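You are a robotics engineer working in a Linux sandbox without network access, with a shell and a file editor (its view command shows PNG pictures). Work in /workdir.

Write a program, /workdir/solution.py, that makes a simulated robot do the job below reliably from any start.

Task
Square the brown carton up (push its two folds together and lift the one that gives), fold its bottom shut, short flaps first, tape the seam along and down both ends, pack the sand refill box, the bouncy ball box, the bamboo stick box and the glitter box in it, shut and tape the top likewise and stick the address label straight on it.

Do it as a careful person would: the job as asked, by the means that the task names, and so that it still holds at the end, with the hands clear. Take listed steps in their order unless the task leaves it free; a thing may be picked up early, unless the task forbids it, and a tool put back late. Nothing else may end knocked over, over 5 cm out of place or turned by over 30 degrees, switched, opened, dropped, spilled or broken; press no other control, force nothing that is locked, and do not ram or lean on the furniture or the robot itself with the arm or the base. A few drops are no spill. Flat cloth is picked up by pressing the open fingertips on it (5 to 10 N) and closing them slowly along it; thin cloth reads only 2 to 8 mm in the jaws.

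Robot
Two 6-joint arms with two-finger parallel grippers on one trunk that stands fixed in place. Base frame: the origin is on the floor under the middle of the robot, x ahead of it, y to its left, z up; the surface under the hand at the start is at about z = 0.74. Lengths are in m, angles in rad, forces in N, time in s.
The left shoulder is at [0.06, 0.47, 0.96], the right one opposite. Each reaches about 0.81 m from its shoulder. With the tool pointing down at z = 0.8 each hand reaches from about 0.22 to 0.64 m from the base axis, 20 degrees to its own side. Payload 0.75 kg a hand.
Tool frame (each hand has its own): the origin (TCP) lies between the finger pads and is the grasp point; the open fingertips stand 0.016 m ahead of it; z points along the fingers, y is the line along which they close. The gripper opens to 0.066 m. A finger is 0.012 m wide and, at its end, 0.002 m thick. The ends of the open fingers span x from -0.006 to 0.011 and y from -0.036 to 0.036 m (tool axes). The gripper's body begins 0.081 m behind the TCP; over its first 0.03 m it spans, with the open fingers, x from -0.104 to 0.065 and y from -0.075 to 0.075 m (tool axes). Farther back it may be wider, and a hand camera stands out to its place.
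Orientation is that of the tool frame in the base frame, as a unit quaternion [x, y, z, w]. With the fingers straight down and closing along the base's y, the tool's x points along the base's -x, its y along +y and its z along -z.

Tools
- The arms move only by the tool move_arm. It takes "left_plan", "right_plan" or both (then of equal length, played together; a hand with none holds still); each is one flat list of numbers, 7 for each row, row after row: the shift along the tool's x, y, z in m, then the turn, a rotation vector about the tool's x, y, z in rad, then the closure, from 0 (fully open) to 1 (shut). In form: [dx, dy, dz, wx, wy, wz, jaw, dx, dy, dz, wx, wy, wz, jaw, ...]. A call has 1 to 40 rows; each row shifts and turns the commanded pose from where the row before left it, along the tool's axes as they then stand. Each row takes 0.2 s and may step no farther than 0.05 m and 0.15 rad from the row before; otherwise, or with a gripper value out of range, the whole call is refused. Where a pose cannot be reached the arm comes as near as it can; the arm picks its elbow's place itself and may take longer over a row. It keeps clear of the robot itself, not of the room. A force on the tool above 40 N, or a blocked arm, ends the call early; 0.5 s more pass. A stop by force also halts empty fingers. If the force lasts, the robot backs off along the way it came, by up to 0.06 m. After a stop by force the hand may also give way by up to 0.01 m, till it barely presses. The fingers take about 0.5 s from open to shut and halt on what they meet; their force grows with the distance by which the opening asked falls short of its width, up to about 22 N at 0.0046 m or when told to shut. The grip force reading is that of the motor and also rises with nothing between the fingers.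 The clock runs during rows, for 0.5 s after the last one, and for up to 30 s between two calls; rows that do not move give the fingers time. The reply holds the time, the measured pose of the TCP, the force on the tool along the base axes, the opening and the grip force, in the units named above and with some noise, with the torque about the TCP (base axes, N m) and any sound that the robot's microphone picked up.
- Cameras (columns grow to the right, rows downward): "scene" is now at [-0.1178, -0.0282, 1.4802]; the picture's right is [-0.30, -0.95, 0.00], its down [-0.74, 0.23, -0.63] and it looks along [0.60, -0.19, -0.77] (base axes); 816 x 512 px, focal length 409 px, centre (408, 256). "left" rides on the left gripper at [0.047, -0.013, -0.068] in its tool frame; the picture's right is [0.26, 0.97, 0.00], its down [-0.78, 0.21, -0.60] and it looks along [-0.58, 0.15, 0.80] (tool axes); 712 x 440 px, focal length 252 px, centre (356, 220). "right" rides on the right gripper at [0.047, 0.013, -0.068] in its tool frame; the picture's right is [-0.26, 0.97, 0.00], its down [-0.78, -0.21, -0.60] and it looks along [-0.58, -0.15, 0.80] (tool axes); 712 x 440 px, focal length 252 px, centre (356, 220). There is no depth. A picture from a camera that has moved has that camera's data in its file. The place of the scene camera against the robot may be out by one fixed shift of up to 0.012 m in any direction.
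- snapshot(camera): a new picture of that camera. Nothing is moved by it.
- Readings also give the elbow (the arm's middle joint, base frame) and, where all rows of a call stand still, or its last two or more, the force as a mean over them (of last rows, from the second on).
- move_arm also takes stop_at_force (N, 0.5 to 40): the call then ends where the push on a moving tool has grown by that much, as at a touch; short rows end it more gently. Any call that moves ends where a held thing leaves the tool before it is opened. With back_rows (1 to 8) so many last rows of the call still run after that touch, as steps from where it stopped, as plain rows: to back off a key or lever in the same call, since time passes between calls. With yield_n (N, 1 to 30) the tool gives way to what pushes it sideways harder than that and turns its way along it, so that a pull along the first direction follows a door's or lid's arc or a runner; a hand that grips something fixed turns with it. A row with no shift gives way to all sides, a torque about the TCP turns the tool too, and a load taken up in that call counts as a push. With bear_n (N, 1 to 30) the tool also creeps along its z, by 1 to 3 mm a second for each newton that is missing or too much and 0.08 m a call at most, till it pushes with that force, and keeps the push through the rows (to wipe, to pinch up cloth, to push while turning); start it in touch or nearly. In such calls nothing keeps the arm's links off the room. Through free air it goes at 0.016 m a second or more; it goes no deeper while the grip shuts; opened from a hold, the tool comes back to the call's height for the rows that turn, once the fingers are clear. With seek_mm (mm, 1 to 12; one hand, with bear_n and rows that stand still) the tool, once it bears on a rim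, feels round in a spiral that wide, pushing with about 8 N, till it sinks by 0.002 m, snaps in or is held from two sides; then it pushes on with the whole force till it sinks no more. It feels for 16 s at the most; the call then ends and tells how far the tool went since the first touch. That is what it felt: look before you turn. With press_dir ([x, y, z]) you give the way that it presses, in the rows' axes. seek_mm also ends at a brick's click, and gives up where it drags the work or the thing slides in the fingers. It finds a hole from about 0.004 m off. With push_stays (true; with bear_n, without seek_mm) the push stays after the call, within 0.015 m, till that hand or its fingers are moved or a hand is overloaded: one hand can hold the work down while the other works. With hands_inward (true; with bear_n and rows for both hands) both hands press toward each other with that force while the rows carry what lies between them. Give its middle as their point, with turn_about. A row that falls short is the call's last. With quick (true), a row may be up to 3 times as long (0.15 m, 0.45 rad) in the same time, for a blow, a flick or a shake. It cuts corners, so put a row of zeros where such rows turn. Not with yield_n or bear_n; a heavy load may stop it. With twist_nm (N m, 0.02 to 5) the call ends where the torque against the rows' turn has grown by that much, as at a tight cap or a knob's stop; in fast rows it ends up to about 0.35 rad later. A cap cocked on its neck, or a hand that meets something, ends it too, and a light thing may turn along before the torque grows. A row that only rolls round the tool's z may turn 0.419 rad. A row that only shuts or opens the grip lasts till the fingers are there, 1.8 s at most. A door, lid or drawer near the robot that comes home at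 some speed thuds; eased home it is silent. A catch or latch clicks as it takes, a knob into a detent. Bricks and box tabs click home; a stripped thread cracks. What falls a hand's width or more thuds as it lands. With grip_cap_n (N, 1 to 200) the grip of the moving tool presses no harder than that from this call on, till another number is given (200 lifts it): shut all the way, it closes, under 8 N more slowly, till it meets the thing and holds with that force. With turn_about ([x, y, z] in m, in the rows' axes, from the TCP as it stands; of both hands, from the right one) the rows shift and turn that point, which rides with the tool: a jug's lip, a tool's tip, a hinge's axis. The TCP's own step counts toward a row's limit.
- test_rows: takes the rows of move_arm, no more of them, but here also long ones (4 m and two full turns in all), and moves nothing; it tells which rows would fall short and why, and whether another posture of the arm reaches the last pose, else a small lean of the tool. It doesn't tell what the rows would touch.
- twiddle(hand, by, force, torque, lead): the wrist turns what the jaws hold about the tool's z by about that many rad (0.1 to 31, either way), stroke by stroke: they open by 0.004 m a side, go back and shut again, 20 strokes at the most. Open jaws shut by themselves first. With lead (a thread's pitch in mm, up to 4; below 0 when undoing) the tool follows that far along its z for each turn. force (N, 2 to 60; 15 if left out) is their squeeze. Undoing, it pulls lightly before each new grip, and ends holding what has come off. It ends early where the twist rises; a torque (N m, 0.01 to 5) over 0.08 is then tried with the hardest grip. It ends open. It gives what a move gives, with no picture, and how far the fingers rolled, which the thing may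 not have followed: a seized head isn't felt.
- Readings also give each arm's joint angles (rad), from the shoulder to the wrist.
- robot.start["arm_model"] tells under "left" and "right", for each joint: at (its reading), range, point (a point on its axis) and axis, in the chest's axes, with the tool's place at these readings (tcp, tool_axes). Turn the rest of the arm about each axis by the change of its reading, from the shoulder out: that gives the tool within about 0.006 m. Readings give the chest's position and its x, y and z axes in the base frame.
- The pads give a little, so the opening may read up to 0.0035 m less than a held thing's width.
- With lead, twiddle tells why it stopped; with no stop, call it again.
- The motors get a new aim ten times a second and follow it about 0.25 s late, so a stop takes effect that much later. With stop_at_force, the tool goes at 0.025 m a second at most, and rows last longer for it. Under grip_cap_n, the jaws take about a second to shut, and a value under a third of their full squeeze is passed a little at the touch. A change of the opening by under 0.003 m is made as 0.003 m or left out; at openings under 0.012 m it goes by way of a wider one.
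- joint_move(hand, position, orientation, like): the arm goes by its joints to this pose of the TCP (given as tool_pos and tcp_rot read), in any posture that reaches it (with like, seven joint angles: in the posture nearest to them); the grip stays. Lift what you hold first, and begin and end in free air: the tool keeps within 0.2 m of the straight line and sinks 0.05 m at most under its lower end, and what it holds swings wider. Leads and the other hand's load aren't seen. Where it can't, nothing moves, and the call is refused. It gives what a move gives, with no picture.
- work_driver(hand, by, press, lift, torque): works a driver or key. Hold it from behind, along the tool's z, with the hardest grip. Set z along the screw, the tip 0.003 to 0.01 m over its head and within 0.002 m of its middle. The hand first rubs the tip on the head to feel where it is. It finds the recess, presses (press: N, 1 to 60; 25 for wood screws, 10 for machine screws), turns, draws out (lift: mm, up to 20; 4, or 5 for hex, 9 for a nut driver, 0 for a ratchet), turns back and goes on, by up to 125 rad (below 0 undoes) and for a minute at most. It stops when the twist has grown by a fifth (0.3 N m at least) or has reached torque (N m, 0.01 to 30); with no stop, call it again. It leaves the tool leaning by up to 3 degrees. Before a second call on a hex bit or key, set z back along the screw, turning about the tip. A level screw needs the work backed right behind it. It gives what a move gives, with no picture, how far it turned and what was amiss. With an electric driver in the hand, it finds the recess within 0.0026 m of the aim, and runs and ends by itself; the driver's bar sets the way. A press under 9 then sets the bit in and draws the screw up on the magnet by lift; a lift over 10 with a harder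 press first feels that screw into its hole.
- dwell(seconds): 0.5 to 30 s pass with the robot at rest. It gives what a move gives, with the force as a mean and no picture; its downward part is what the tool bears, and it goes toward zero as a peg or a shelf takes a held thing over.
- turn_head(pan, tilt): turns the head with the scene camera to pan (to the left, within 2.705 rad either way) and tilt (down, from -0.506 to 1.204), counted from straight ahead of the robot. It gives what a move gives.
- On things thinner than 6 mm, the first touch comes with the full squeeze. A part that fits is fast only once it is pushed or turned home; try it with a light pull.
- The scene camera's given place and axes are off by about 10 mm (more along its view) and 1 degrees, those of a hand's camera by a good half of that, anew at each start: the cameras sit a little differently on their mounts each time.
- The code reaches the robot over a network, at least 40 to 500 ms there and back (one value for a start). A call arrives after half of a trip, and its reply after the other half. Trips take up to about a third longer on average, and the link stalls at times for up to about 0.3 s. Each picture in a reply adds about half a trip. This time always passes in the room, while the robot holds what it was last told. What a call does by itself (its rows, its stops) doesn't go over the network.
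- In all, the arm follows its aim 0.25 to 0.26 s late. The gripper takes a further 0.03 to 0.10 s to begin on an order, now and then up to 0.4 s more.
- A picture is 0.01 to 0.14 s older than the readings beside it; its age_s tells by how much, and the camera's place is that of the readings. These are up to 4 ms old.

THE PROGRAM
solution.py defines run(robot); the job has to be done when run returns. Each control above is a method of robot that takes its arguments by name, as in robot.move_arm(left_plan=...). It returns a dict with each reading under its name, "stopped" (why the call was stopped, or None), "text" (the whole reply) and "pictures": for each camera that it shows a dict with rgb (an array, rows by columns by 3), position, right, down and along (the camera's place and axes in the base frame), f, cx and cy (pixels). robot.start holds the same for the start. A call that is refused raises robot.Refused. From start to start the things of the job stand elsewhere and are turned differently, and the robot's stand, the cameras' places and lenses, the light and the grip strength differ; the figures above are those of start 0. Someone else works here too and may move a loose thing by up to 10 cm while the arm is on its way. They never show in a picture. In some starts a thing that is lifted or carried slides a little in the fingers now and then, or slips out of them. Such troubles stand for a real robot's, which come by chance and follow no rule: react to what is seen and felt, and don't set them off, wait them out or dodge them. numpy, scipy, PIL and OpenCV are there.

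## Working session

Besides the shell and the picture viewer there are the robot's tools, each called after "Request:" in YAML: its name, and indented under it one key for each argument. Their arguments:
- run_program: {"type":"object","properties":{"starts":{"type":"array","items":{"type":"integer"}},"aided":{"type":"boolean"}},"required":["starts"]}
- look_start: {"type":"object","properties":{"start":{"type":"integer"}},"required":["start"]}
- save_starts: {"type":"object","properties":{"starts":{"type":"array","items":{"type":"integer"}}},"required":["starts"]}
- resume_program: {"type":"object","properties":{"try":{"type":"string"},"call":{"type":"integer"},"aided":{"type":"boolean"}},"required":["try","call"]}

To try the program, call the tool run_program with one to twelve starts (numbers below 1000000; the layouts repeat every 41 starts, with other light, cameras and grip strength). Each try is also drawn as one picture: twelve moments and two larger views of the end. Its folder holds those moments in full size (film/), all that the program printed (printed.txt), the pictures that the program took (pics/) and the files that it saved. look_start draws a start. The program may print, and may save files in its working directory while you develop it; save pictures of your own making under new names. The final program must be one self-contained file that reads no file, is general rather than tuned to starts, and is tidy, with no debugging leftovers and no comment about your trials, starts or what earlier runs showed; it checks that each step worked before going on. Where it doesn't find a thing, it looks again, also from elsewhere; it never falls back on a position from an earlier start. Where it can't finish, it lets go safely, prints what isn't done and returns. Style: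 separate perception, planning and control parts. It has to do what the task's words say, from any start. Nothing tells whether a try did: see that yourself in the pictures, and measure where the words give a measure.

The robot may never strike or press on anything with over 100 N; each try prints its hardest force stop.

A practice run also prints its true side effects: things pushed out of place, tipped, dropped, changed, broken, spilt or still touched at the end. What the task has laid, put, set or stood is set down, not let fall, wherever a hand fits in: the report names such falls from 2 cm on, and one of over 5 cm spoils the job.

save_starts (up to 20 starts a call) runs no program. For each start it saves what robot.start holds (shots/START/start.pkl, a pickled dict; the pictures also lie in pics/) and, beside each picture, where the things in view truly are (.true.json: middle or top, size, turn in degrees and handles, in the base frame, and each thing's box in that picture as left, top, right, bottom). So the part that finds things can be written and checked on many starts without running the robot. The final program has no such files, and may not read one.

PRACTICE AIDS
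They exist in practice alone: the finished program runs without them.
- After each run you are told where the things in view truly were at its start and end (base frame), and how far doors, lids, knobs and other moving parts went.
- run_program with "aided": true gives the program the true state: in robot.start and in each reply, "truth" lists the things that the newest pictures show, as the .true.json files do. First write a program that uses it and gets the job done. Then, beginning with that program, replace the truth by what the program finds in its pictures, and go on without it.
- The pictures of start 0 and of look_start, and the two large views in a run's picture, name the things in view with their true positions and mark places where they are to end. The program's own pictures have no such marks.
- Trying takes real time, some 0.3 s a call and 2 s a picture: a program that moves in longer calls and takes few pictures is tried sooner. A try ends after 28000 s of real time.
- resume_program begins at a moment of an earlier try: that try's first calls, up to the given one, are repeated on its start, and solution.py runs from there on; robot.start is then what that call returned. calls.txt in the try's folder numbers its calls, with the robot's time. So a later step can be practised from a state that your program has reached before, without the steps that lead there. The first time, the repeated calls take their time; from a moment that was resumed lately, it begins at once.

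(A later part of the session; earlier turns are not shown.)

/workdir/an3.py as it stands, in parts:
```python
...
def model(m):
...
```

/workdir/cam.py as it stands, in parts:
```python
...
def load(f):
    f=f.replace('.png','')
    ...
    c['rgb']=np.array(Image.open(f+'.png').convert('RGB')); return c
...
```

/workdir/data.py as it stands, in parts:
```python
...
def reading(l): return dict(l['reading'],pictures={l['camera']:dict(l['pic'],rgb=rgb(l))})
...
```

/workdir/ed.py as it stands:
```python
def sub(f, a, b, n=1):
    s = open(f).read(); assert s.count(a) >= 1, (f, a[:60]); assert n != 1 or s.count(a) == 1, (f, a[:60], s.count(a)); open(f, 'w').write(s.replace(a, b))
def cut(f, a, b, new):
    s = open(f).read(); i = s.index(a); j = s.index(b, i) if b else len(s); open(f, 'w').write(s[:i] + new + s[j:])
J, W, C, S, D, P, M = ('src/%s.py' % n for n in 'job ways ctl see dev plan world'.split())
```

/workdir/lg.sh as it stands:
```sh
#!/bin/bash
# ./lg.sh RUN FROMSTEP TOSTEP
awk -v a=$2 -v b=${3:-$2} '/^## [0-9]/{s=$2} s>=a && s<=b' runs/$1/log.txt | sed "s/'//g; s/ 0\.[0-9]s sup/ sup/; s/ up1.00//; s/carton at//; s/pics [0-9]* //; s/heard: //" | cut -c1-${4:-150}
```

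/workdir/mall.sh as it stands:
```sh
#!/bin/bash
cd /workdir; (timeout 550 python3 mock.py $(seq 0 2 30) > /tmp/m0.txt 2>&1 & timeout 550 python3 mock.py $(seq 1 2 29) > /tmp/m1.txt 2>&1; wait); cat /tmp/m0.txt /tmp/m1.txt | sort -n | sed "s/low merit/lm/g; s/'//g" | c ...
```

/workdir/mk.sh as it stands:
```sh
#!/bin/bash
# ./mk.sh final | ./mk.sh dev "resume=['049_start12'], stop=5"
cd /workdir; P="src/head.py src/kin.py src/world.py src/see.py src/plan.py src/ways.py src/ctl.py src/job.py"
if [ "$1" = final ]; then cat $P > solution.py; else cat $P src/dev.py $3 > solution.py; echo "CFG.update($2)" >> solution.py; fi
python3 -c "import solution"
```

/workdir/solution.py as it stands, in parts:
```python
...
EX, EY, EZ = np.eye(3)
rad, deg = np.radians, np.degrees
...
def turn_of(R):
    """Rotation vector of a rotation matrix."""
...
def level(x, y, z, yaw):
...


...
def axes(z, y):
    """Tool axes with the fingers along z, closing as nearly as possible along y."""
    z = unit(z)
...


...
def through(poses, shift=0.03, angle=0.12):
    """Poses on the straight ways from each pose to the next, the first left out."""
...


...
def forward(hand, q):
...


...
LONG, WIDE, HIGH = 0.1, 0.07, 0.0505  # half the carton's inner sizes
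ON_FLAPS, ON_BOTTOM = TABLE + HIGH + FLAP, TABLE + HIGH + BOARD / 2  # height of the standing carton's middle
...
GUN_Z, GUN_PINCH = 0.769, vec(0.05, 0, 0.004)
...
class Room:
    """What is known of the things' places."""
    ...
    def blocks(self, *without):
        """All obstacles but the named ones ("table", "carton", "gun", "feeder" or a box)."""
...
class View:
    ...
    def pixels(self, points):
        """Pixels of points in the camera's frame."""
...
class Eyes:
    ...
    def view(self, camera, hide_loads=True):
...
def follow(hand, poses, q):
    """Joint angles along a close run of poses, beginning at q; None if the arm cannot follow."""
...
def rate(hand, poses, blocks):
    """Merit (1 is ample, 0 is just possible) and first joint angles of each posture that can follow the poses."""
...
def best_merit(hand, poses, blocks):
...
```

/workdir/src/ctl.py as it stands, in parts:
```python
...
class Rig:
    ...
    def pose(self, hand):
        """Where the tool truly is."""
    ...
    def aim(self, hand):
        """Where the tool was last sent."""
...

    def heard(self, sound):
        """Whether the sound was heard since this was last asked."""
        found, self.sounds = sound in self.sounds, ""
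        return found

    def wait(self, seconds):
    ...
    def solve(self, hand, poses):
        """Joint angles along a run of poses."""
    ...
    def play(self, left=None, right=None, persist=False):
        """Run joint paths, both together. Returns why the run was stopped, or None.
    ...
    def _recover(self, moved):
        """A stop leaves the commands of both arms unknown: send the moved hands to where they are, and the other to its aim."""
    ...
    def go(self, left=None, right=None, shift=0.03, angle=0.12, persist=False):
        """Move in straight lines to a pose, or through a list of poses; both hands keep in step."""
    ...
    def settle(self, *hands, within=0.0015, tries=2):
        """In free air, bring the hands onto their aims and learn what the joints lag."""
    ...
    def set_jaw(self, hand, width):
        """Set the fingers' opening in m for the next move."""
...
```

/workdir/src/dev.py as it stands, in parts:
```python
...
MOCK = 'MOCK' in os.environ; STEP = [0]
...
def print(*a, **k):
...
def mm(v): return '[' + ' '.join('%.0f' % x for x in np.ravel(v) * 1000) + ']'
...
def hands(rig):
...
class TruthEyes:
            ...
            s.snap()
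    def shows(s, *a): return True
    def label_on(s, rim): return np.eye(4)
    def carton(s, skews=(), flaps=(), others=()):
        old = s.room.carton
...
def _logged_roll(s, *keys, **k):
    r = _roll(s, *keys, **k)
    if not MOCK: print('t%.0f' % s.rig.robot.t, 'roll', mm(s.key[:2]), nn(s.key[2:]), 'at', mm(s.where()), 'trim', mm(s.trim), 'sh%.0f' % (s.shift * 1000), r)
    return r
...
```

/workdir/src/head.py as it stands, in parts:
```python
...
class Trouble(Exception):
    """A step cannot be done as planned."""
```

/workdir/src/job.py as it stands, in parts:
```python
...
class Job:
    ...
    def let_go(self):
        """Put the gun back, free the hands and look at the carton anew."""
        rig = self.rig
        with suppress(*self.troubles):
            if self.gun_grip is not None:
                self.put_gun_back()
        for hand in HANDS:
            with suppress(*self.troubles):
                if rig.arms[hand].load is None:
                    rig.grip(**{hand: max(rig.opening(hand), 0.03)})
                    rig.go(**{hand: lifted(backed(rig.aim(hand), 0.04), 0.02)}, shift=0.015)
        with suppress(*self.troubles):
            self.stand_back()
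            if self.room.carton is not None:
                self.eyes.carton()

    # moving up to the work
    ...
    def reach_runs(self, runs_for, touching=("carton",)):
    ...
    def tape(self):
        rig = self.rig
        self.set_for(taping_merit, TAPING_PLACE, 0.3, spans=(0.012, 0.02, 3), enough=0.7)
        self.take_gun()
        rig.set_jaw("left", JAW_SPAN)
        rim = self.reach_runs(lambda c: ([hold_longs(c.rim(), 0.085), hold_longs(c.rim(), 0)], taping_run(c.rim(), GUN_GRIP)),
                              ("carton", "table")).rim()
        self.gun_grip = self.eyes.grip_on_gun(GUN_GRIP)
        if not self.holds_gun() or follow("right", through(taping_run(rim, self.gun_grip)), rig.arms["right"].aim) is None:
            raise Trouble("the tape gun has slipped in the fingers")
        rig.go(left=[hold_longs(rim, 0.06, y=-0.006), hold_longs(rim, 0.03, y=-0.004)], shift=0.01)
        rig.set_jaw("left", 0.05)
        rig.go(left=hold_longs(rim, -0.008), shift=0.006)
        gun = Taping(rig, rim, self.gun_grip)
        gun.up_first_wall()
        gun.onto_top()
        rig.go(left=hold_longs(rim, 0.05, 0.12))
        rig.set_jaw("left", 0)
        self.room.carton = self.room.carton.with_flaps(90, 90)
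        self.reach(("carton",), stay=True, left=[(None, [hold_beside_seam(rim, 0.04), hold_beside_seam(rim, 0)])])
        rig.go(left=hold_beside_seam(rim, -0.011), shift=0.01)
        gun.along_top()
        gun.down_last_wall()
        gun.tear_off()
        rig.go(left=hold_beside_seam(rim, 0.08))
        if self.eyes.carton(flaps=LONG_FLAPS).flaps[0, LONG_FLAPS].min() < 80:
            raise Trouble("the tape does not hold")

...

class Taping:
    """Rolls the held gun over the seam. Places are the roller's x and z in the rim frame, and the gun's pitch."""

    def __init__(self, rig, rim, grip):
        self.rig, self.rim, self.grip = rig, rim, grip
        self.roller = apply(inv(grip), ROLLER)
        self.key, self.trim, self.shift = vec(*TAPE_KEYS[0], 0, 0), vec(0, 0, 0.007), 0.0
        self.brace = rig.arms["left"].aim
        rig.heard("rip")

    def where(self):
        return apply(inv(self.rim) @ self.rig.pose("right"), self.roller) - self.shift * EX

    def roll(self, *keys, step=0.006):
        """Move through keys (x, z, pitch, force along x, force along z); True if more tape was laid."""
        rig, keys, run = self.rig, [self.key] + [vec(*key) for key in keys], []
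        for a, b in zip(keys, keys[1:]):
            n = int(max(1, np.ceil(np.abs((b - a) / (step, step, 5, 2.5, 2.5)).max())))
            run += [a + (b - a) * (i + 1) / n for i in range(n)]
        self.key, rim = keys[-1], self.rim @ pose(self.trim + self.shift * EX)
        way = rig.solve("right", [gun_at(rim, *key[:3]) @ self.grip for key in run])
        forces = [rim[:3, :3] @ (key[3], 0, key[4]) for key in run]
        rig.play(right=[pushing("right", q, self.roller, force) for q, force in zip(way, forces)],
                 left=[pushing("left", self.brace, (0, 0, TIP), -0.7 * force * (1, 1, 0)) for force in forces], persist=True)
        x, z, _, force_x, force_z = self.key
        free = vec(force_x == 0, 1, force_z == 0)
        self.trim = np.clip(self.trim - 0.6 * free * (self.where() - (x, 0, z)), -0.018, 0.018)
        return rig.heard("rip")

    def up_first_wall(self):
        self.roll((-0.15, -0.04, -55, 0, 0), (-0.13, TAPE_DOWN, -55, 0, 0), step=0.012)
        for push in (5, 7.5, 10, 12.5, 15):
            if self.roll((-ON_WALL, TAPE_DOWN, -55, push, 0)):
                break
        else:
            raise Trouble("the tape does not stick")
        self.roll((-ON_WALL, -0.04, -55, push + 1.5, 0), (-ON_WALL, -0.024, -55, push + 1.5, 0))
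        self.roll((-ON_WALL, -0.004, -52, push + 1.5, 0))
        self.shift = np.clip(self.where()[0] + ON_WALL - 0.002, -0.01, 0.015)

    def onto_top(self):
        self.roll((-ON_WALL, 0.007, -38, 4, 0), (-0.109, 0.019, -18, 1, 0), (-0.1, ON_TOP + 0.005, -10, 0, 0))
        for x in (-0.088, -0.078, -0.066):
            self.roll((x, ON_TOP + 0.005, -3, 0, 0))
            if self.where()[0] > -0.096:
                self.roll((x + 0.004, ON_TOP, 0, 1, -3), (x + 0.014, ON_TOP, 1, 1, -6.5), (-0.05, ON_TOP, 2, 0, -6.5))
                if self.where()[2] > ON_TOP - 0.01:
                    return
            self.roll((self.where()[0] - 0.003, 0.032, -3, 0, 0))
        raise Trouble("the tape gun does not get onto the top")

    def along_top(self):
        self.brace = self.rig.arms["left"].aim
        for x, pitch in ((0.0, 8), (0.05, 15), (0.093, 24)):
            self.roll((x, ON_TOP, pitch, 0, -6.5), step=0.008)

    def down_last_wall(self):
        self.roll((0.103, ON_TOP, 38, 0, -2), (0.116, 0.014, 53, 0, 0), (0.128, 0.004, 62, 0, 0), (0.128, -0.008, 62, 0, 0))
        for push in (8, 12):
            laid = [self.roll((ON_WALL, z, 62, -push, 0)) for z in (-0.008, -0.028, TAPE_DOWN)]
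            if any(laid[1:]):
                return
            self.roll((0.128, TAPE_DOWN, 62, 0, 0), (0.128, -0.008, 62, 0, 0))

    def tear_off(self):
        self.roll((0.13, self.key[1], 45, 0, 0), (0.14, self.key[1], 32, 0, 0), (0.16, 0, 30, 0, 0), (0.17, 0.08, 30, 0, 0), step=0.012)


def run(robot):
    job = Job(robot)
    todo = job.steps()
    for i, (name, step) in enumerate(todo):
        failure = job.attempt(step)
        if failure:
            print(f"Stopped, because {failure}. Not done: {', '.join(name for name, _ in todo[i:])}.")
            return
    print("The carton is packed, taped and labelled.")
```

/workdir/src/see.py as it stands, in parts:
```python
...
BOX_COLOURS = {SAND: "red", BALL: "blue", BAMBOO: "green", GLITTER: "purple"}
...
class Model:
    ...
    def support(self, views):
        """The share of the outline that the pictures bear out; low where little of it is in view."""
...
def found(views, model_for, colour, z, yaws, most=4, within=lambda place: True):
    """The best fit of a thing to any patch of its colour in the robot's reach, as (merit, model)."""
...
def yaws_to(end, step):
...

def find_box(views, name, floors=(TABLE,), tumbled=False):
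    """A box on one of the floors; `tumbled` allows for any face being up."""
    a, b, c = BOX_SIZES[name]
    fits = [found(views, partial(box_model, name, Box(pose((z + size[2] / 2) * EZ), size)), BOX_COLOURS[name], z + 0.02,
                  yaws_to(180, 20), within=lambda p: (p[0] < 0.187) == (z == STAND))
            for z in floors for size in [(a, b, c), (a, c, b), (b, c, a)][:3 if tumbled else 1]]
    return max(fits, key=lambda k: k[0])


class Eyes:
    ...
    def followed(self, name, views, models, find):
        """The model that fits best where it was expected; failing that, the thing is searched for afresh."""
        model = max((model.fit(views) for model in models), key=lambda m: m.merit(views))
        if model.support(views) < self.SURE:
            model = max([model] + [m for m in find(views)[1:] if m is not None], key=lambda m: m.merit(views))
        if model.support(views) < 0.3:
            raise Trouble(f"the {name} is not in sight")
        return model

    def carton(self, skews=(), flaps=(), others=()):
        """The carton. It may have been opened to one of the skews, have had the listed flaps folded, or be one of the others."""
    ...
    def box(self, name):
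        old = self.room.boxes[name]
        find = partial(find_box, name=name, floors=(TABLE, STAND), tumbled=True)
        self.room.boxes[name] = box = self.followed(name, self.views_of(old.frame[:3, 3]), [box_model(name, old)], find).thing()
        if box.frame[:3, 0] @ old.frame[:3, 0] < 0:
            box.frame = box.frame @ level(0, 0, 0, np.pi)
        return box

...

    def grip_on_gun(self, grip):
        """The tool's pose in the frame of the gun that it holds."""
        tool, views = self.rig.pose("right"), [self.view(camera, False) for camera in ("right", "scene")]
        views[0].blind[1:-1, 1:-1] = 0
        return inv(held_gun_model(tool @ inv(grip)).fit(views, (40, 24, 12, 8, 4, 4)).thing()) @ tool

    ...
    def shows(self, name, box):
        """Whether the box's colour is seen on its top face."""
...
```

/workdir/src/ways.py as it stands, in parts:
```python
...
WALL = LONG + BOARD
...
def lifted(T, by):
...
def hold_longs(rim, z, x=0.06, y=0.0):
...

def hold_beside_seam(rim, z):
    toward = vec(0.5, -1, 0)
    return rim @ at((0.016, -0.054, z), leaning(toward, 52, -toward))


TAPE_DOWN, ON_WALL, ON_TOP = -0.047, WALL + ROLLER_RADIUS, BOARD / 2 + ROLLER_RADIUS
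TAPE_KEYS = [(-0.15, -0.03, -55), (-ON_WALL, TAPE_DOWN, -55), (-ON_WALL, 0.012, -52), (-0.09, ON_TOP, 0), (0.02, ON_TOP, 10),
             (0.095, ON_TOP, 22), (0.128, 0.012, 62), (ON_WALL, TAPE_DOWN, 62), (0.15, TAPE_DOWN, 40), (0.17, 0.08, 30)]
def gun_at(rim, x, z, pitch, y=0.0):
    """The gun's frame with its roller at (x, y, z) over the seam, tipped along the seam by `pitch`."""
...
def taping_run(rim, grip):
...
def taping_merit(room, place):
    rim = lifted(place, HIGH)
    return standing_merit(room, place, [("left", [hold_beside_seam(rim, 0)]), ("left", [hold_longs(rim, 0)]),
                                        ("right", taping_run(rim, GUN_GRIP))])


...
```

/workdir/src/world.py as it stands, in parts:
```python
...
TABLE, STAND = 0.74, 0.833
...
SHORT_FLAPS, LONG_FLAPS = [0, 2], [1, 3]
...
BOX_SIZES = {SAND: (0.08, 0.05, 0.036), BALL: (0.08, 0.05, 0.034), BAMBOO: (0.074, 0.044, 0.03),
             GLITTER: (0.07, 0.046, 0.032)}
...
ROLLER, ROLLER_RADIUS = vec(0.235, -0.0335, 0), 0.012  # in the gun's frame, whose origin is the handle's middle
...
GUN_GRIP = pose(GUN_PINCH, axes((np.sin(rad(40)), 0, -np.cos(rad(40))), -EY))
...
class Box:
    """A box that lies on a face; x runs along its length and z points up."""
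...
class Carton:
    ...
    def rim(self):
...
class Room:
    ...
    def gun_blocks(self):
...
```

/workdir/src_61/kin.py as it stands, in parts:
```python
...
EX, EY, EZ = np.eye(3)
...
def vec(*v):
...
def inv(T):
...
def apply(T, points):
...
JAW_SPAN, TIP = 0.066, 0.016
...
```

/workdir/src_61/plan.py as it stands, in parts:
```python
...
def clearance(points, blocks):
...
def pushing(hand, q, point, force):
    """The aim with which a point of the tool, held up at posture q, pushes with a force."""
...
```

```bash
cd /workdir && python3 - <<'EOF'
from ed import *
sub(C, '''    def heard(self, sound):
        """Whether the sound was heard since this was last asked."""
        found, self.sounds = sound in self.sounds, ""
        return found
''', '''    def listen(self):
        """What was heard since this was last asked."""
        heard, self.sounds = self.sounds, ""
        return heard
''')
sub(W, '''def hold_beside_seam(''', '''def behind_wall(rim, out, z=-0.026):
    """The left hand's open fingertips on the end wall that faces it."""
    return hold_longs(rim, z, WALL + 0.004 + out)


def bracing_run(rim):
    return [behind_wall(rim, 0.03), behind_wall(rim, 0), behind_wall(rim, 0.02, 0.085), hold_longs(rim, 0.085), hold_longs(rim, 0)]


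def hold_beside_seam(''')
sub(W, '("left", [hold_longs(rim, 0)]),', '("left", bracing_run(rim)),')
cut(J, "        rim = self.reach_runs(lambda c: ([hold_longs(c.rim(), 0.085)", "        self.gun_grip = self.eyes.grip_on_gun", '''        rim = self.reach_runs(lambda c: (bracing_run(c.rim()), taping_run(c.rim(), GUN_GRIP)), ("carton", "table")).rim()
''')
cut(J, "        rig.go(left=[hold_longs(rim, 0.06, y=-0.006)", "        rig.go(left=hold_longs(rim, 0.05, 0.12))", '''        rig.go(left=behind_wall(rim, 0.01))
        rig.settle("left")
        rig.go(left=behind_wall(rim, 0), shift=0.005)
        gun = Taping(rig, rim, self.gun_grip)
        gun.up_first_wall()
        rig.go(left=[behind_wall(rim, 0.02), behind_wall(rim, 0.02, 0.075), hold_longs(rim, 0.075, y=-0.006)])
        rig.go(left=hold_longs(rim, 0.03, y=-0.004), shift=0.01)
        rig.set_jaw("left", 0.05)
        rig.go(left=hold_longs(rim, -0.008), shift=0.006)
        gun.onto_top()
''')
sub(J, '''        if self.eyes.carton(flaps=LONG_FLAPS).flaps[0, LONG_FLAPS].min() < 80:
            raise Trouble("the tape does not hold")''', '''        if self.eyes.carton(flaps=LONG_FLAPS).flaps[0, LONG_FLAPS].min() < 75 or not gun.whole:
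            raise Trouble("the tape does not hold in one strip")''')
cut(J, "class Taping:", "def run(robot)", '''class Taping:
    """Rolls the held gun over the seam. Places are the roller's x and z in the rim frame, and the gun's pitch."""

    def __init__(self, rig, rim, grip):
        self.rig, self.rim, self.grip = rig, rim, grip
        self.roller = apply(inv(grip), ROLLER)
        self.key, self.trim, self.shift = vec(*TAPE_KEYS[0], 0, 0), vec(0, 0, 0.007), 0.0
        self.brace, self.bearing, self.whole = rig.arms["left"].aim, 0.0, True
        rig.listen()

    def where(self):
        return apply(inv(self.rim) @ self.rig.pose("right"), self.roller) - self.shift * EX

    def roll(self, *keys, step=0.006):
        """Move through keys (x, z, pitch, force along x, force along z); True if more tape was laid.

        The left hand pushes against the roller's push along x, and bears down by a share of it.
        """
        rig, keys, run = self.rig, [self.key] + [vec(*key) for key in keys], []
        for a, b in zip(keys, keys[1:]):
            n = int(max(1, np.ceil(np.abs((b - a) / (step, step, 5, 2.5, 2.5)).max())))
            run += [a + (b - a) * (i + 1) / n for i in range(n)]
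        self.key, rim = keys[-1], self.rim @ pose(self.trim + self.shift * EX)
        way, R = rig.solve("right", [gun_at(rim, *key[:3]) @ self.grip for key in run]), rim[:3, :3]
        rig.play(right=[pushing("right", q, self.roller, R @ (key[3], 0, key[4])) for q, key in zip(way, run)],
                 left=[pushing("left", self.brace, (0, 0, TIP), R @ (-key[3], 0, -self.bearing * abs(key[3]))) for key in run], persist=True)
        x, z, _, force_x, force_z = self.key
        free = vec(force_x == 0, 1, force_z == 0)
        self.trim = np.clip(self.trim - 0.6 * free * (self.where() - (x, 0, z)), -0.018, 0.018)
        heard = rig.listen()
        self.whole &= "snap" not in heard or x > ON_WALL
        return "rip" in heard

    def up_first_wall(self):
        self.roll((-0.15, -0.04, -55, 0, 0), (-0.13, TAPE_DOWN, -55, 0, 0), step=0.012)
        stuck = False
        for push in (7, 10, 13, 16):
            stuck |= self.roll((-ON_WALL, TAPE_DOWN, -55, push, 0))
            if stuck and any([self.roll((-ON_WALL, z, -55, push, 0)) for z in (-0.026, -0.004)]):
                self.roll((-ON_WALL, -0.004, -55, 3, 0))
                self.shift = np.clip(self.where()[0] + ON_WALL - 0.002, -0.012, 0.012)
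                self.roll((-ON_WALL, -0.004, -55, 0, 0))
                return
        raise Trouble("the tape does not stick")

    def onto_top(self):
        self.brace, self.bearing = self.rig.arms["left"].aim, 0.7
        self.roll((-ON_WALL, -0.002, -52, 4, 0), (-ON_WALL, 0.007, -38, 4, 0), (-0.109, 0.019, -18, 1, 0), (-0.1, ON_TOP + 0.005, -10, 0, 0))
        for x in (-0.088, -0.078, -0.066):
            self.roll((x, ON_TOP + 0.005, -3, 0, 0))
            if self.where()[0] > -0.096:
                self.roll((x + 0.004, ON_TOP, 0, 1, -3), (x + 0.014, ON_TOP, 1, 1, -6.5), (-0.05, ON_TOP, 2, 0, -6.5))
                if self.where()[2] > ON_TOP - 0.01:
                    return
            self.roll((self.where()[0] - 0.003, 0.032, -3, 0, 0))
        raise Trouble("the tape gun does not get onto the top")

    def along_top(self):
        self.brace = self.rig.arms["left"].aim
        for x, pitch in ((0.0, 8), (0.05, 15), (0.093, 24)):
            self.roll((x, ON_TOP, pitch, 0, -6.5), step=0.008)

    def down_last_wall(self):
        self.roll((0.103, ON_TOP, 38, 0, -2), (0.116, 0.014, 53, 0, 0), (0.128, 0.004, 62, 0, 0), (0.128, -0.008, 62, 0, 0))
        laid = np.zeros(3, bool)
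        for push in (8, 12):
            laid |= [self.roll((ON_WALL, z, 62, -push, 0)) for z in (-0.008, -0.028, TAPE_DOWN)]
            if laid[1:].any():
                return
            self.roll((ON_WALL, -0.008, 62, -4, 0))
        self.whole = False

    def tear_off(self):
        self.roll((0.13, self.key[1], 45, 0, 0), (0.14, self.key[1], 32, 0, 0), (0.16, 0, 30, 0, 0), (0.17, 0.08, 30, 0, 0), step=0.012)


''')
# E: looking again
sub(J, '''            if self.room.carton is not None:
                self.eyes.carton()
''', '''            self.eyes.everything()
''')
sub(J, "free the hands and look at the carton anew.", "free the hands and look at the things anew.")
sub(S, '''def find_box(views, name, floors=(TABLE,), tumbled=False):
    """A box on one of the floors; `tumbled` allows for any face being up."""
    a, b, c = BOX_SIZES[name]
    fits = [found(views, partial(box_model, name, Box(pose((z + size[2] / 2) * EZ), size)), BOX_COLOURS[name], z + 0.02,
                  yaws_to(180, 20), within=lambda p: (p[0] < 0.187) == (z == STAND))
''', '''def find_box(views, name, floors=(TABLE,), tumbled=False, others=()):
    """A box on one of the floors, but not within other things; `tumbled` allows for any face being up."""
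    def possible(z, place):
        return (place[0] < 0.187) == (z == STAND) and (len(others) == 0 or clearance(place, np.array(others)) > 0.012)

    a, b, c = BOX_SIZES[name]
    fits = [found(views, partial(box_model, name, Box(pose((z + size[2] / 2) * EZ), size)), BOX_COLOURS[name], z + 0.02,
                  yaws_to(180, 20), within=partial(possible, z))
''')
sub(S, "floors=(TABLE, STAND), tumbled=True)", "floors=(TABLE, STAND), tumbled=True, others=self.room.gun_blocks())")
sub(S, "if model.support(views) < 0.3:", "if model.support(views) < 0.4:")
sub(S, '''    def grip_on_gun(self, grip):''', '''    def everything(self):
        """Look for all loose things anew."""
        room = self.room
        looks = [self.carton] * (room.carton is not None) + [self.gun] * (room.gun is not None)
        for look in looks + [partial(self.box, name) for name in room.boxes]:
            with suppress(Trouble):
                look()

    def grip_on_gun(self, grip):''')
sub(D, "    def shows(s, *a): return True\n", "    def shows(s, *a): return True\n    def everything(s): s.carton()\n")
sub(D, "'sh%.0f' % (s.shift * 1000), r)", "'sh%.0f' % (s.shift * 1000), 'defl', mm(s.rim[:3, :3].T @ (apply(s.rig.pose('right'), s.roller) - apply(s.rig.aim('right'), s.roller))), mm(s.rim[:3, :3].T @ (s.rig.pose('left') - s.rig.aim('left'))[:3, 3]), r)")
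sub(D, "'trim', mm(s.trim), ", "")
EOF
cat > /tmp/x65.py <<'EOF'
_fl = Job.fold_short_flaps
def fl(s):
    rig = s.rig
    if not MOCK:
        print('before', hands(rig)); t = rig.robot.t
        rig.arms['left'].command = lifted(rig.arms['left'].command, -0.02); rig._recover(['left']); print('recovered %.1f' % (rig.robot.t - t), hands(rig), rig.reading['text'][:150])
    _fl(s)
Job.fold_short_flaps = fl
EOF
./mk.sh dev "resume=['061_start2'],stop=7,rescue=True,watch=900,verbose={5:1}" /tmp/x65.py; timeout 200 ./mall.sh | cut -c1-150 | tail -32
```

```text
0 t 719 12:lm {left: 0.34, right: 0.8} | 13:lm {left: 0.35, right: 0.65} | 15:lm {left: 0.4, right: 1.0}
1 t 718 12:lm {left: 0.34, right: 0.8} | 13:lm {left: 0.35, right: 0.65} | 15:lm {left: 0.39, right: 1.0}
2 t 705 12:lm {left: 0.34, right: 0.8} | 13:lm {left: 0.35, right: 0.65} | 15:lm {left: 0.4, right: 1.0}
3 t 714 12:lm {left: 0.34, right: 0.8} | 13:lm {left: 0.35, right: 0.65} | 15:lm {left: 0.39, right: 1.0}
4 t 704 12:lm {left: 0.34, right: 0.8} | 13:lm {left: 0.35, right: 0.65} | 15:lm {left: 0.39, right: 1.0}
5 t 705 12:lm {left: 0.34, right: 0.8} | 13:lm {left: 0.35, right: 0.65} | 15:lm {left: 0.39, right: 1.0}
6 t 712 15:lm {left: 0.28, right: 1.0}
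7 t 707 12:lm {left: 0.34, right: 0.8} | 13:lm {left: 0.35, right: 0.65} | 15:lm {left: 0.39, right: 1.0}
8 t 736 1:nudged left [-30 0] | 12:lm {left: 0.34, right: 0.8} | 13:lm {left: 0.35, right: 0.65}
9 t 722 1:nudged left [-30 0] | 12:lm {left: 0.34, right: 0.8} | 13:lm {left: 0.35, right: 0.65} | 15:lm {left: 0.4, right: 1.0}
10 t 713 12:lm {left: 0.34, right: 0.8} | 13:lm {left: 0.35, right: 0.65} | 15:lm {left: 0.39, right: 1.0}
11 t 696 12:lm {left: 0.34, right: 0.8} | 13:lm {left: 0.35, right: 0.65} | 15:lm {left: 0.39, right: 1.0}
12 t 705 12:lm {left: 0.34, right: 0.8} | 13:lm {left: 0.35, right: 0.65} | 15:lm {left: 0.39, right: 1.0}
13 t 707 12:lm {left: 0.34, right: 0.8} | 13:lm {left: 0.35, right: 0.65} | 15:lm {left: 0.39, right: 1.0}
14 t 718 12:lm {left: 0.34, right: 0.8} | 13:lm {left: 0.35, right: 0.65} | 15:lm {left: 0.39, right: 1.0}
15 t 709 1:nudged left [-30 0] | 12:lm {left: 0.34, right: 0.8} | 13:lm {left: 0.35, right: 0.65} | 15:lm {left: 0.39, right: 1.0}
16 t 706 1:lm {left: 0.4} | 12:lm {left: 0.34, right: 0.8} | 13:lm {left: 0.35, right: 0.65} | 15:lm {left: 0.39, right: 1.0}
17 t 709 12:lm {left: 0.34, right: 0.8} | 13:lm {left: 0.35, right: 0.65} | 15:lm {left: 0.39, right: 1.0}
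18 t 703 12:lm {left: 0.34, right: 0.8} | 13:lm {left: 0.35, right: 0.65} | 15:lm {left: 0.4, right: 1.0}
19 t 701 12:lm {left: 0.34, right: 0.8} | 13:lm {left: 0.35, right: 0.65} | 15:lm {left: 0.39, right: 1.0}
20 t 717 1:lm {right: 0.36} | 1:nudged right [-30 0] | 12:lm {left: 0.34, right: 0.8} | 13:lm {left: 0.35, right: 0.65} | 15:lm {left: 0.39, right: 1.
21 t 698 12:lm {left: 0.34, right: 0.8} | 13:lm {left: 0.35, right: 0.65} | 15:lm {left: 0.39, right: 1.0}
22 t 708 6:lm {left: 1.0, right: 0.33} | 12:lm {left: 0.12, right: 0.69} | 13:lm {left: 0.35, right: 0.63}
23 t 713 1:lm {right: 0.35} | 12:lm {left: 0.34, right: 0.8} | 13:lm {left: 0.35, right: 0.65} | 15:lm {left: 0.4, right: 1.0}
24 t 706 12:lm {left: 0.34, right: 0.8} | 13:lm {left: 0.35, right: 0.65} | 15:lm {left: 0.39, right: 1.0}
25 t 697 12:lm {left: 0.34, right: 0.8} | 13:lm {left: 0.35, right: 0.65} | 15:lm {left: 0.39, right: 1.0}
26 t 719 15:lm {left: 0.28, right: 1.0}
27 t 701 12:lm {left: 0.34, right: 0.8} | 13:lm {left: 0.35, right: 0.65} | 15:lm {left: 0.39, right: 1.0}
28 t 727 0:!! UNREACHABLE left call 1 row 0 [ 0.353 -0.004 0.996] [-0. 0. -1.] | 12:lm {left: 0.34, right: 0.8} | 13:lm {left: 0.35, right: 0.65}
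29 t 702 12:lm {left: 0.34, right: 0.8} | 13:lm {left: 0.35, right: 0.65} | 15:lm {left: 0.39, right: 1.0}
30 t 715 12:lm {left: 0.34, right: 0.8} | 13:lm {left: 0.35, right: 0.65} | 15:lm {left: 0.39, right: 1.0}
```

Request:
resume_program:
  try: "061_start2"
  call: 146
  aided: true

```text
start 2: the program ran to its end; ended at 516 s after 200 calls; force stops 0; side effects: order sand is still touched; order sticks is still touched; order balls is still touched; order glitter is still touched; picture: runs/065_start2/film.png
truly, at the start (base frame, m): brown carton middle [0.412, -0.105, 0.742], turned -88.0 degrees; sand refill box middle [0.318, 0.062, 0.758], turned -174.0 degrees; brown carton inside top [0.367, -0.106, 0.813], turned -88.0 degrees; bouncy ball box middle [0.434, 0.172, 0.757], turned -14.0 degrees; bamboo stick box middle [0.302, 0.164, 0.755], turned -118.0 degrees; glitter box middle [0.577, -0.014, 0.756], turned 128.0 degrees; address label middle [0.59, 0.136, 0.815], turned -58.0 degrees; brown carton left bottom flap middle [0.328, -0.078, 0.748], turned to 0.0 degrees (shut 90.0, open 0.0); brown carton front bottom flap middle [0.325, -0.108, 0.742], turned to 0.0 degrees (shut 90.0, open 0.0); brown carton back bottom flap middle [0.331, -0.248, 0.751], turned to 0.0 degrees (shut 90.0, open 0.0); brown carton left wall middle [0.41, -0.074, 0.748], turned to 2.0 degrees (shut 90.0, open 0.0); brown carton back wall middle [0.418, -0.244, 0.751], turned to 178.0 degrees (shut 90.0, open 0.0); brown carton left top flap middle [0.493, -0.071, 0.748], turned to 0.0 degrees (shut 90.0, open 0.0); label feeder middle [0.612, 0.149, 0.777], turned -58.0 degrees; brown carton front top flap middle [0.498, -0.101, 0.742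], turned to 0.0 degrees (shut 90.0, open 0.0); brown carton back top flap middle [0.504, -0.241, 0.751], turned to 0.0 degrees (shut 90.0, open 0.0)
truly, at the end (base frame, m): brown carton middle [0.296, -0.189, 0.861], turned -57.0 degrees; sand refill box middle [-0.022, -0.054, 0.851], turned 90.0 degrees; bouncy ball box middle [-0.024, 0.034, 0.85], turned 90.0 degrees; bamboo stick box middle [0.076, -0.057, 0.848], turned 90.0 degrees; glitter box middle [0.079, 0.037, 0.849], turned -91.0 degrees; address label middle [0.59, 0.136, 0.815], turned -58.0 degrees; brown carton right bottom flap middle [0.393, -0.206, 0.911], turned to 84.9 degrees (shut 90.0, open 0.0); brown carton front bottom flap middle [0.315, -0.177, 0.94], turned to 38.2 degrees (shut 90.0, open 0.0); brown carton right wall middle [0.412, -0.236, 0.861], turned to 89.5 degrees (shut 90.0, open 0.0); brown carton back bottom flap middle [0.403, -0.122, 0.943], turned to 30.3 degrees (shut 90.0, open 0.0); brown carton left bottom flap middle [0.321, -0.095, 0.911], turned to 85.9 degrees (shut 90.0, open 0.0); red tape gun middle [0.423, -0.436, 0.769], turned 22.0 degrees; brown carton back wall middle [0.418, -0.112, 0.861], turned to 90.5 degrees (shut 90.0, open 0.0)
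truly, parts that move: brown carton left bottom flap turns from 90 (shut) to 0 (open) degrees: 0 at the start, 0 to 121.4 on the way, 85.9 at the end; brown carton front bottom flap turns from 90 (shut) to 0 (open) degrees: 0 at the start, -7.8 to 87.8 on the way, 38.2 at the end; brown carton back bottom flap turns from 90 (shut) to 0 (open) degrees: 0 at the start, -1.8 to 63.4 on the way, 30.3 at the end; brown carton left wall turns from 90 (shut) to 0 (open) degrees: 2 at the start, 2 to 93.9 on the way, 89.5 at the end; brown carton back wall turns from 90 (shut) to 0 (open) degrees: 178 at the start, 86.1 to 178 on the way, 90.5 at the end; brown carton left top flap turns from 90 (shut) to 0 (open) degrees: 0 at the start, 0 to 0 on the way, -0 at the end; brown carton front top flap turns from 90 (shut) to 0 (open) degrees: 0 at the start, -5 to 8 on the way, 0.3 at the end; brown carton back top flap turns from 90 (shut) to 0 (open) degrees: 0 at the start, -0.2 to 1.4 on the way, 1.4 at the end
```

```bash
cd /workdir; ./lg.sh 065_start2 3 7 140 | cut -c1-260 | head -64
```

```text
## 3 stand the carton up: t230 call 146 real 0
t240 slr sup0.81 [387 -79 814] yaw90 up0.00 th92 fl[-0 0 -0 0] err [8 4 -0]0.2 th0 [0 -0 0 0] 
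t253 slr sup0.87 [368 -111 861] yaw131 th90 fl[-0 0 -0 0] err [8 4 -1]0.8 th-0 [1 3 2 0] 
## 4 fold the bottoms short flaps: t253 call 163 real 40
before l[285 -3 858]e[-0 2 -3]F[5 -9 -10]o66 r[472 -213 860]e[-2 1 -1]F[-14 -1 5]o66
recovered 2.4 l[285 -2 858]e[-0 1 0]F[2 -3 -0]o66 r[472 -214 853]e[-2 -0 -9]F[-16 -1 5]o66 t: 255.3
left_tool_pos: [0.281, 0.0125, 0.862]
left_tcp_rot: [0.102, 0.807, -0.496, 0.303]
left_force: [2.0, -2.7, -0.4]
left_wrist_torque: [0.18, 0.0
t261 slr sup0.89 [368 -111 862] yaw131 th90 fl[-0 0 -0 0] err [7 4 -1]0.5 th-0 [2 3 1 -0] 
t276 slr sup0.91 [369 -111 861] yaw131 th89 fl[71 0 74 0] err [7 4 -1]0.6 th-0 [-0 1 -1 0] 
## 5 fold the bottoms long flaps: t276 call 177 real 70
  t282.8 l[338 57 972]e[-0 -1 -2]F[5 -12 -3]o66 r[364 -148 1000]e[-1 1 -2]F[0 -0 4]o66 
t283 slr sup0.86 [369 -112 861] yaw131 th89 fl[71 0 74 0] err [9 3 -1]1.3 th0 [-0 -0 0 -1] 
  t284.9 l[379 11 941]e[-2 -0 -2]F[-8 9 2]o66 r[368 -152 951]e[-1 1 0]F[0 2 6]o66 
  t285.8 l[381 12 941]e[0 1 -3]F[-0 0 -7]o66 r[370 -153 948]e[0 -0 -2]F[9 9 1]o66 
  t286.6 l[381 10 944]e[0 -1 -0]F[0 -1 -7]o66 r[370 -152 951]e[1 0 1]F[-2 -2 -5]o66 
  t288.8 l[390 -15 912]e[0 -2 6]F[-5 7 5]o66 r[371 -152 953]e[1 0 3]F[-1 -0 -5]o66 
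  t291.1 l[391 -16 911]e[1 -2 5]F[-6 8 4]o66 r[358 -139 896]e[1 1 1]F[2 2 7]o66 
  t292.7 l[389 -13 950]e[0 -1 -2]F[0 1 -7]o66 r[358 -139 895]e[1 1 1]F[2 2 7]o66 
  t294.1 l[383 -18 952]e[-5 -5 0]F[-1 -2 -2]o2 r[359 -139 894]e[1 1 0]F[1 2 6]o66 
  t297.0 l[365 -34 949]e[-4 -4 5]F[-5 9 4]o3 r[358 -139 894]e[1 1 -0]F[1 2 4]o66 
  t298.4 l[365 -34 949]e[-4 -4 5]F[-3 8 4]o3 r[359 -139 1001]e[1 1 -3]F[1 1 -6]o66 
  t300.8 l[357 -41 933]e[-3 -2 8]F[-4 12 9]o2 r[315 -193 960]e[0 -1 1]F[1 0 5]o0 
  t304.9 l[370 -32 930]e[10 7 5]F[3 10 8]o3 r[376 -139 928]e[4 1 15]F[-2 -7 20]o0 
  t309.7 l[372 -31 936]e[7 4 0]F[5 -10 -6]o2 r[377 -140 922]e[5 0 9]F[2 -2 10]o0 
  t312.3 l[370 -32 937]e[5 3 1]F[4 -10 -4]o30 r[376 -140 919]e[4 0 6]F[2 -1 9]o0 
  t313.5 l[316 -4 951]e[2 1 -1]F[4 -12 -6]o30 r[375 -139 917]e[3 1 5]F[1 -1 8]o0 
  t315.3 l[315 -3 951]e[1 1 -1]F[4 -11 -7]o30 r[340 -171 983]e[0 -1 -2]F[9 7 -2]o0 
t315 slr sup0.81 [370 -102 861] yaw137 th91 fl[86 48 87 35] err [8 4 -1]0.1 th-0 [-3 0 -2 0] 
## 6 tape the bottom: t315 call 200 real 125
t321 sr sup0.84 gun moved [2 -3 0]0.4 err [13 1 0]0.6
t338 sl sup0.83 [370 -102 861] yaw137 th91 fl[86 48 87 35] err [8 3 -1]0.5 th-1 [-5 -0 -2 0] 
t338 gun in hand: tilt 39.2 at [45 0 3] o22 f33 true tilt 40.2 (world 89) roller off [1 0 7]
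t343 roll [-130 -47] [-55 0 0] at [-131 4 -56] sh0 defl [-1 4 -16] [-0 1 0] False
t344 roll [-116 -47] [-55 7 0] at [-111 5 -46] sh0 defl [-12 3 -18] [1 3 -2] False
t345 roll [-116 -47] [-55 10 0] at [-110 3 -43] sh0 defl [-18 3 -16] [2 4 -1] False
t346 roll [-116 -47] [-55 13 0] at [-109 3 -44] sh0 defl [-24 3 -18] [3 6 -2] False
t347 roll [-116 -47] [-55 16 0] at [-105 2 -45] sh0 defl [-27 1 -19] [3 7 -2] False
!! TROUBLE t347 tape the bottom the tape does not stick [up_first_wall:2395]
t361 sr sup0.86 gun moved [-3 -8 0]7.9 err [13 1 0]1.5
t371 s sup0.94 [403 -135 862] yaw136 th90 fl[86 43 86 31] err [8 4 -1]0.4 th-0 [-7 4 -1 1] 
t371 s sup0.93 gun moved [-2 2 0]-0.4 err [11 4 0]1.1
t371 s sup0.90 sand r [-11 -53 851] moved [6 2 0]0.1 err [11 1 0]0.1
t371 s sup0.90 bouncy [-13 36 850] moved [4 1 0]-0.3 err [11 2 0]-0.3
t371 s sup0.84 bamboo [93 -55 848] moved [12 0 0]0.3 err [17 2 0]0.3
t371 s sup0.76 glitte [88 39 849] moved [7 4 0]0.3 err [9 2 0]1.3
t378 slr sup0.83 [404 -135 861] yaw135 th90 fl[86 43 86 31] err [8 4 -1]0.7 th-1 [-7 3 -2 1] 
t387 slr sup0.90 [360 -120 861] yaw132 th90 fl[86 43 86 31] err [7 3 -1]0.8 th-1 [-8 2 -3 1] 
t392 sr sup0.86 gun moved [2 -2 0]0.3 err [13 2 0]1.4
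t409 sl sup0.90 [360 -120 861] yaw132 th90 fl[86 43 86 31] err [8 3 -1]0.7 th-1 [-9 1 -2 1] 
t409 gun in hand: tilt 37.6 at [47 0 4] o22 f32 true tilt 38.9 (world 88) roller off [1 -0 7]
t414 roll [-130 -47] [-55 0 0] at [-130 6 -53] sh0 defl [0 6 -13] [1 -3 -4] False
t416 roll [-116 -47] [-55 7 0] at [-110 5 -44] sh0 defl [-10 4 -13] [2 -1 -7] False
t417 roll [-116 -47] [-55 10 0] at [-111 3 -43] sh0 defl [-17 3 -13] [3 -0 -8] False
t418 roll [-116 -47] [-55 13 0] at [-110 2 -44] sh0 defl [-22 2 -14] [4 1 -8] False
t419 roll [-116 -47] [-55 16 0] at [-105 2 -44] sh0 defl [-24 1 -15] [5 3 -6] False
!! TROUBLE t419 tape the bottom the tape does not stick [up_first_wall:2395]
t433 sr sup0.87 gun moved [-1 -8 0]7.8 err [13 2 0]1.3
t443 s sup0.93 [375 -140 861] yaw129 th89 fl[86 40 85 31] err [9 4 -1]0.4 th-0 [-11 2 -1 2] 
t443 s sup0.93 gun moved [-3 2 0]-0.3 err [11 4 0]0.9
t443 s sup0.90 sand r [-11 -53 851] moved [-0 0 0]-0.0 err [11 1 0]0.0
t443 s sup0.90 bouncy [-12 36 850] moved [0 -0 0]0.0 err [12 2 0]-0.2
```

```bash
cd /workdir && ./mk.sh final && cat > p2.py <<'EOF'
import sys, data, cv2, numpy as np, pickle
from solution import *
from builtins import print
class Refused(Exception): pass
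r = '065_start2'; L = data.looks(r)
D = pickle.load(open(f'runs/{r}/states.pkl', 'rb')); cal = pickle.loads(D[6]['state'])['eyes']['calibration']
ls = [l for l in L if l['step'] == 6]
print([(i, l['camera'], l['tag'][-3]) for i, l in enumerate(ls)][:9])
out = []
for l in [l for l in ls if 'gun' in l['tag']][:2]:
    v = data.view(l, cal); G = l['room']['gun']
    xs, ys = np.arange(0.07, 0.29, 0.0004), np.arange(0.1, -0.1, -0.0004); x, y = np.meshgrid(xs, ys)
    uv = v.pixels(apply(v.inward @ G, np.dstack([x, y, np.full(x.shape, 0.0)])))
    im = cv2.remap(data.rgb(l)[..., ::-1].copy(), (uv[..., 0] - .5).astype(np.float32), (uv[..., 1] - .5).astype(np.float32), cv2.INTER_CUBIC)
    im = (255 * (im / 255.) ** 0.6).astype(np.uint8)
    cv2.circle(im, (int((0.235 - 0.07) / 0.0004), int((0.1 + 0.0335) / 0.0004)), 30, (0, 255, 255), 1); out.append(im)
l = [l for l in ls if 'grip_on_gun' in l['tag']][0]
im = (255 * (cv2.imread(l['file']) / 255.) ** 0.6).astype(np.uint8); out.append(cv2.resize(im[:, 100:612], (580, 500)))
cv2.imwrite('/tmp/a.png', np.hstack([o[:500] for o in out]))
EOF
python3 p2.py
```

```text
[(0, 'scene', 'views_of'), (1, 'right', 'views_of'), (2, 'scene', 'views_of'), (3, 'left', 'views_of'), (4, 'right', 'grip_on_gun'), (5, 'scene', 'grip_on_gun'), (6, 'scene', 'views_of'), (7, 'right', 'views_of'), (8, 'scene', 'views_of')]
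```

View /tmp/a.png

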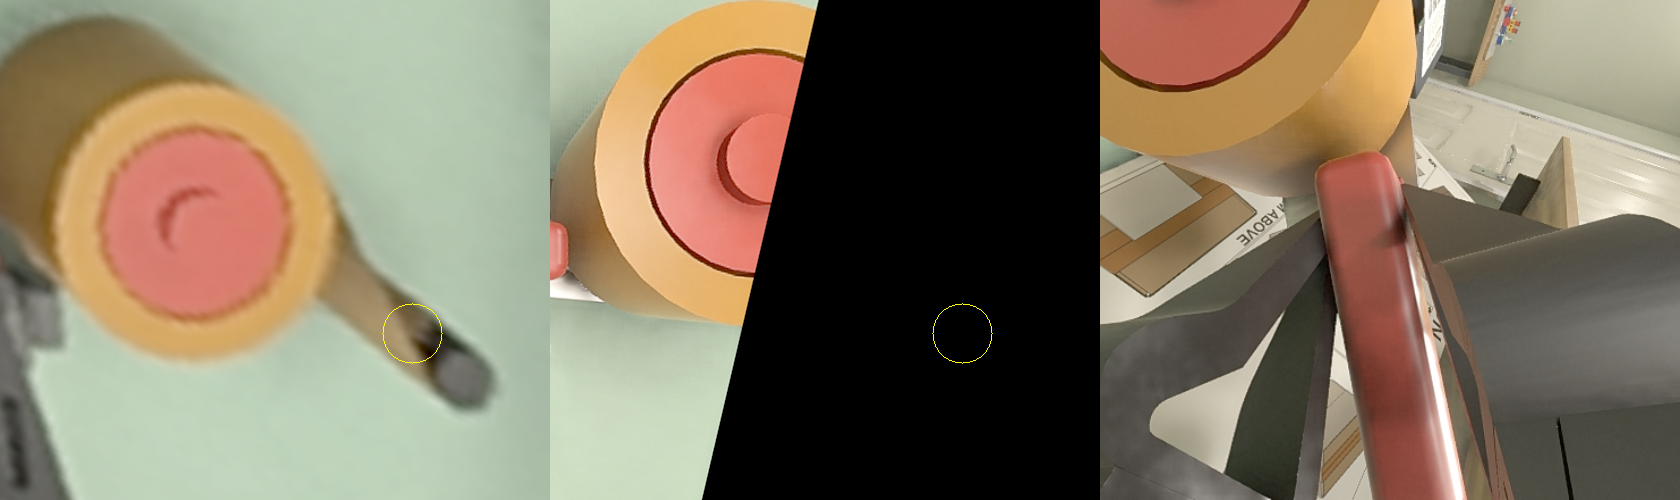

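```bash
cd /workdir && cat > r2.py <<'EOF'
from solution import *
from builtins import print
import solution as S
room = Room(); room.leaflet_front = 0.62; blocks = room.blocks('carton', 'gun')
def grip(t): return pose(GUN_PINCH, axes((np.sin(rad(t)), 0, -np.cos(rad(t))), -EY))
for z, nm in ((ON_BOTTOM, 'top'), (ON_FLAPS, 'bottom')):
  for down, p in ((-0.047, -55), (-0.042, -62), (-0.038, -66), (-0.038, -72)):
    keys = [(-0.15, -0.025, p), (-ON_WALL, down, p), (-ON_WALL, -0.004, p - 2)] + TAPE_KEYS[3:]
    row = ''
    for t in (34, 40, 46):
        row += f' t{t}:' + ' '.join('%4.1f' % best_merit('right', [gun_at(level(0.37, -0.12, z + HIGH, rad(y)), *k) @ grip(t) for k in keys], blocks) for y in (120, 125, 130, 135, 140))
    print(nm, p, row)
rim = level(0.37, -0.12, ON_FLAPS + HIGH, rad(132))
for key in ((-0.13, -0.047, -55), (-0.09, 0.014, 0), (0.128, 0, 62)):
    T = gun_at(rim, *key) @ GUN_GRIP; q = rate('right', [gun_at(rim, *TAPE_KEYS[0]) @ GUN_GRIP], blocks)[0][1]; q = follow('right', through([forward('right', q), T]), q)[-1]
    r, com = apply(inv(GUN_GRIP), ROLLER), apply(inv(GUN_GRIP), (0.11, 0.015, 0))
    for nm, pt, f in (('weight', com, EZ), ('x', r, rim[:3, 0]), ('z', r, EZ)):
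        P = forward('right', pushing('right', q, pt, f)); print(key, nm, np.round(1000 * rim[:3, :3].T @ (apply(P, r) - apply(T, r)), 2), np.round(deg(rim[:3, :3].T @ turn_of(P[:3, :3] @ T[:3, :3].T)), 2))
EOF
timeout 300 python3 r2.py
```

```text
top -55  t34:-1.0 -1.0  0.3  0.1 -1.3 t40:-1.0  0.5  1.0 -0.5 -1.9 t46:-1.0 -1.0  0.4 -1.1 -2.4
top -62  t34:-1.0 -1.0  0.3 -0.9 -2.3 t40:-1.0  0.5  0.1 -1.4 -2.8 t46:-1.0 -1.0 -0.5 -2.0 -3.4
top -66  t34:-1.0 -1.0  0.2 -1.3 -2.8 t40:-1.0  0.5 -0.4 -1.9 -3.3 t46:-1.0 -1.0 -1.0 -2.5 -3.9
top -72  t34:-1.0 -1.0 -0.3 -1.9 -3.4 t40:-1.0  0.5 -1.0 -2.5 -4.0 t46:-1.0 -1.0 -1.6 -3.1 -1.0
bottom -55  t34:-1.0  0.6  1.0  0.7 -0.6 t40:-1.0  0.1  0.7  0.2 -1.2 t46:-1.0 -1.0  0.2 -0.4 -1.7
bottom -62  t34:-1.0  0.6  1.0 -0.2 -1.6 t40:-1.0  0.1  0.7 -0.8 -2.2 t46:-1.0 -1.0  0.2 -1.3 -2.7
bottom -66  t34:-1.0  0.6  0.9 -0.6 -2.1 t40:-1.0  0.1  0.3 -1.2 -2.7 t46:-1.0 -1.0 -0.3 -1.8 -3.2
bottom -72  t34:-1.0  0.6  0.3 -1.3 -2.7 t40:-1.0  0.1 -0.3 -1.9 -3.3 t46:-1.0 -1.0 -0.9 -2.4 -3.8
(-0.13, -0.047, -55) weight [ 0.12 -0.72  2.25] [-0.21 -0.08 -0.04]
(-0.13, -0.047, -55) x [2.19 0.62 0.77] [ 0.09 -0.29  0.23]
(-0.13, -0.047, -55) z [ 0.77 -0.8   3.19] [-0.08 -0.41 -0.12]
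(-0.09, 0.014, 0) weight [-0.41 -1.34  2.12] [-0.35  0.09 -0.02]
(-0.09, 0.014, 0) x [3.71 0.1  0.11] [ 0.06 -0.61 -0.12]
(-0.09, 0.014, 0) z [ 0.1  -1.36  2.15] [-0.35 -0.04 -0.09]
(0.128, 0, 62) weight [-0.4  -0.6   2.49] [-0.21  0.08  0.03]
(0.128, 0, 62) x [ 2.41 -0.4  -0.91] [-0.12 -0.34  0.23]
(0.128, 0, 62) z [-0.92 -0.52  2.94] [-0.11  0.3   0.07]
```

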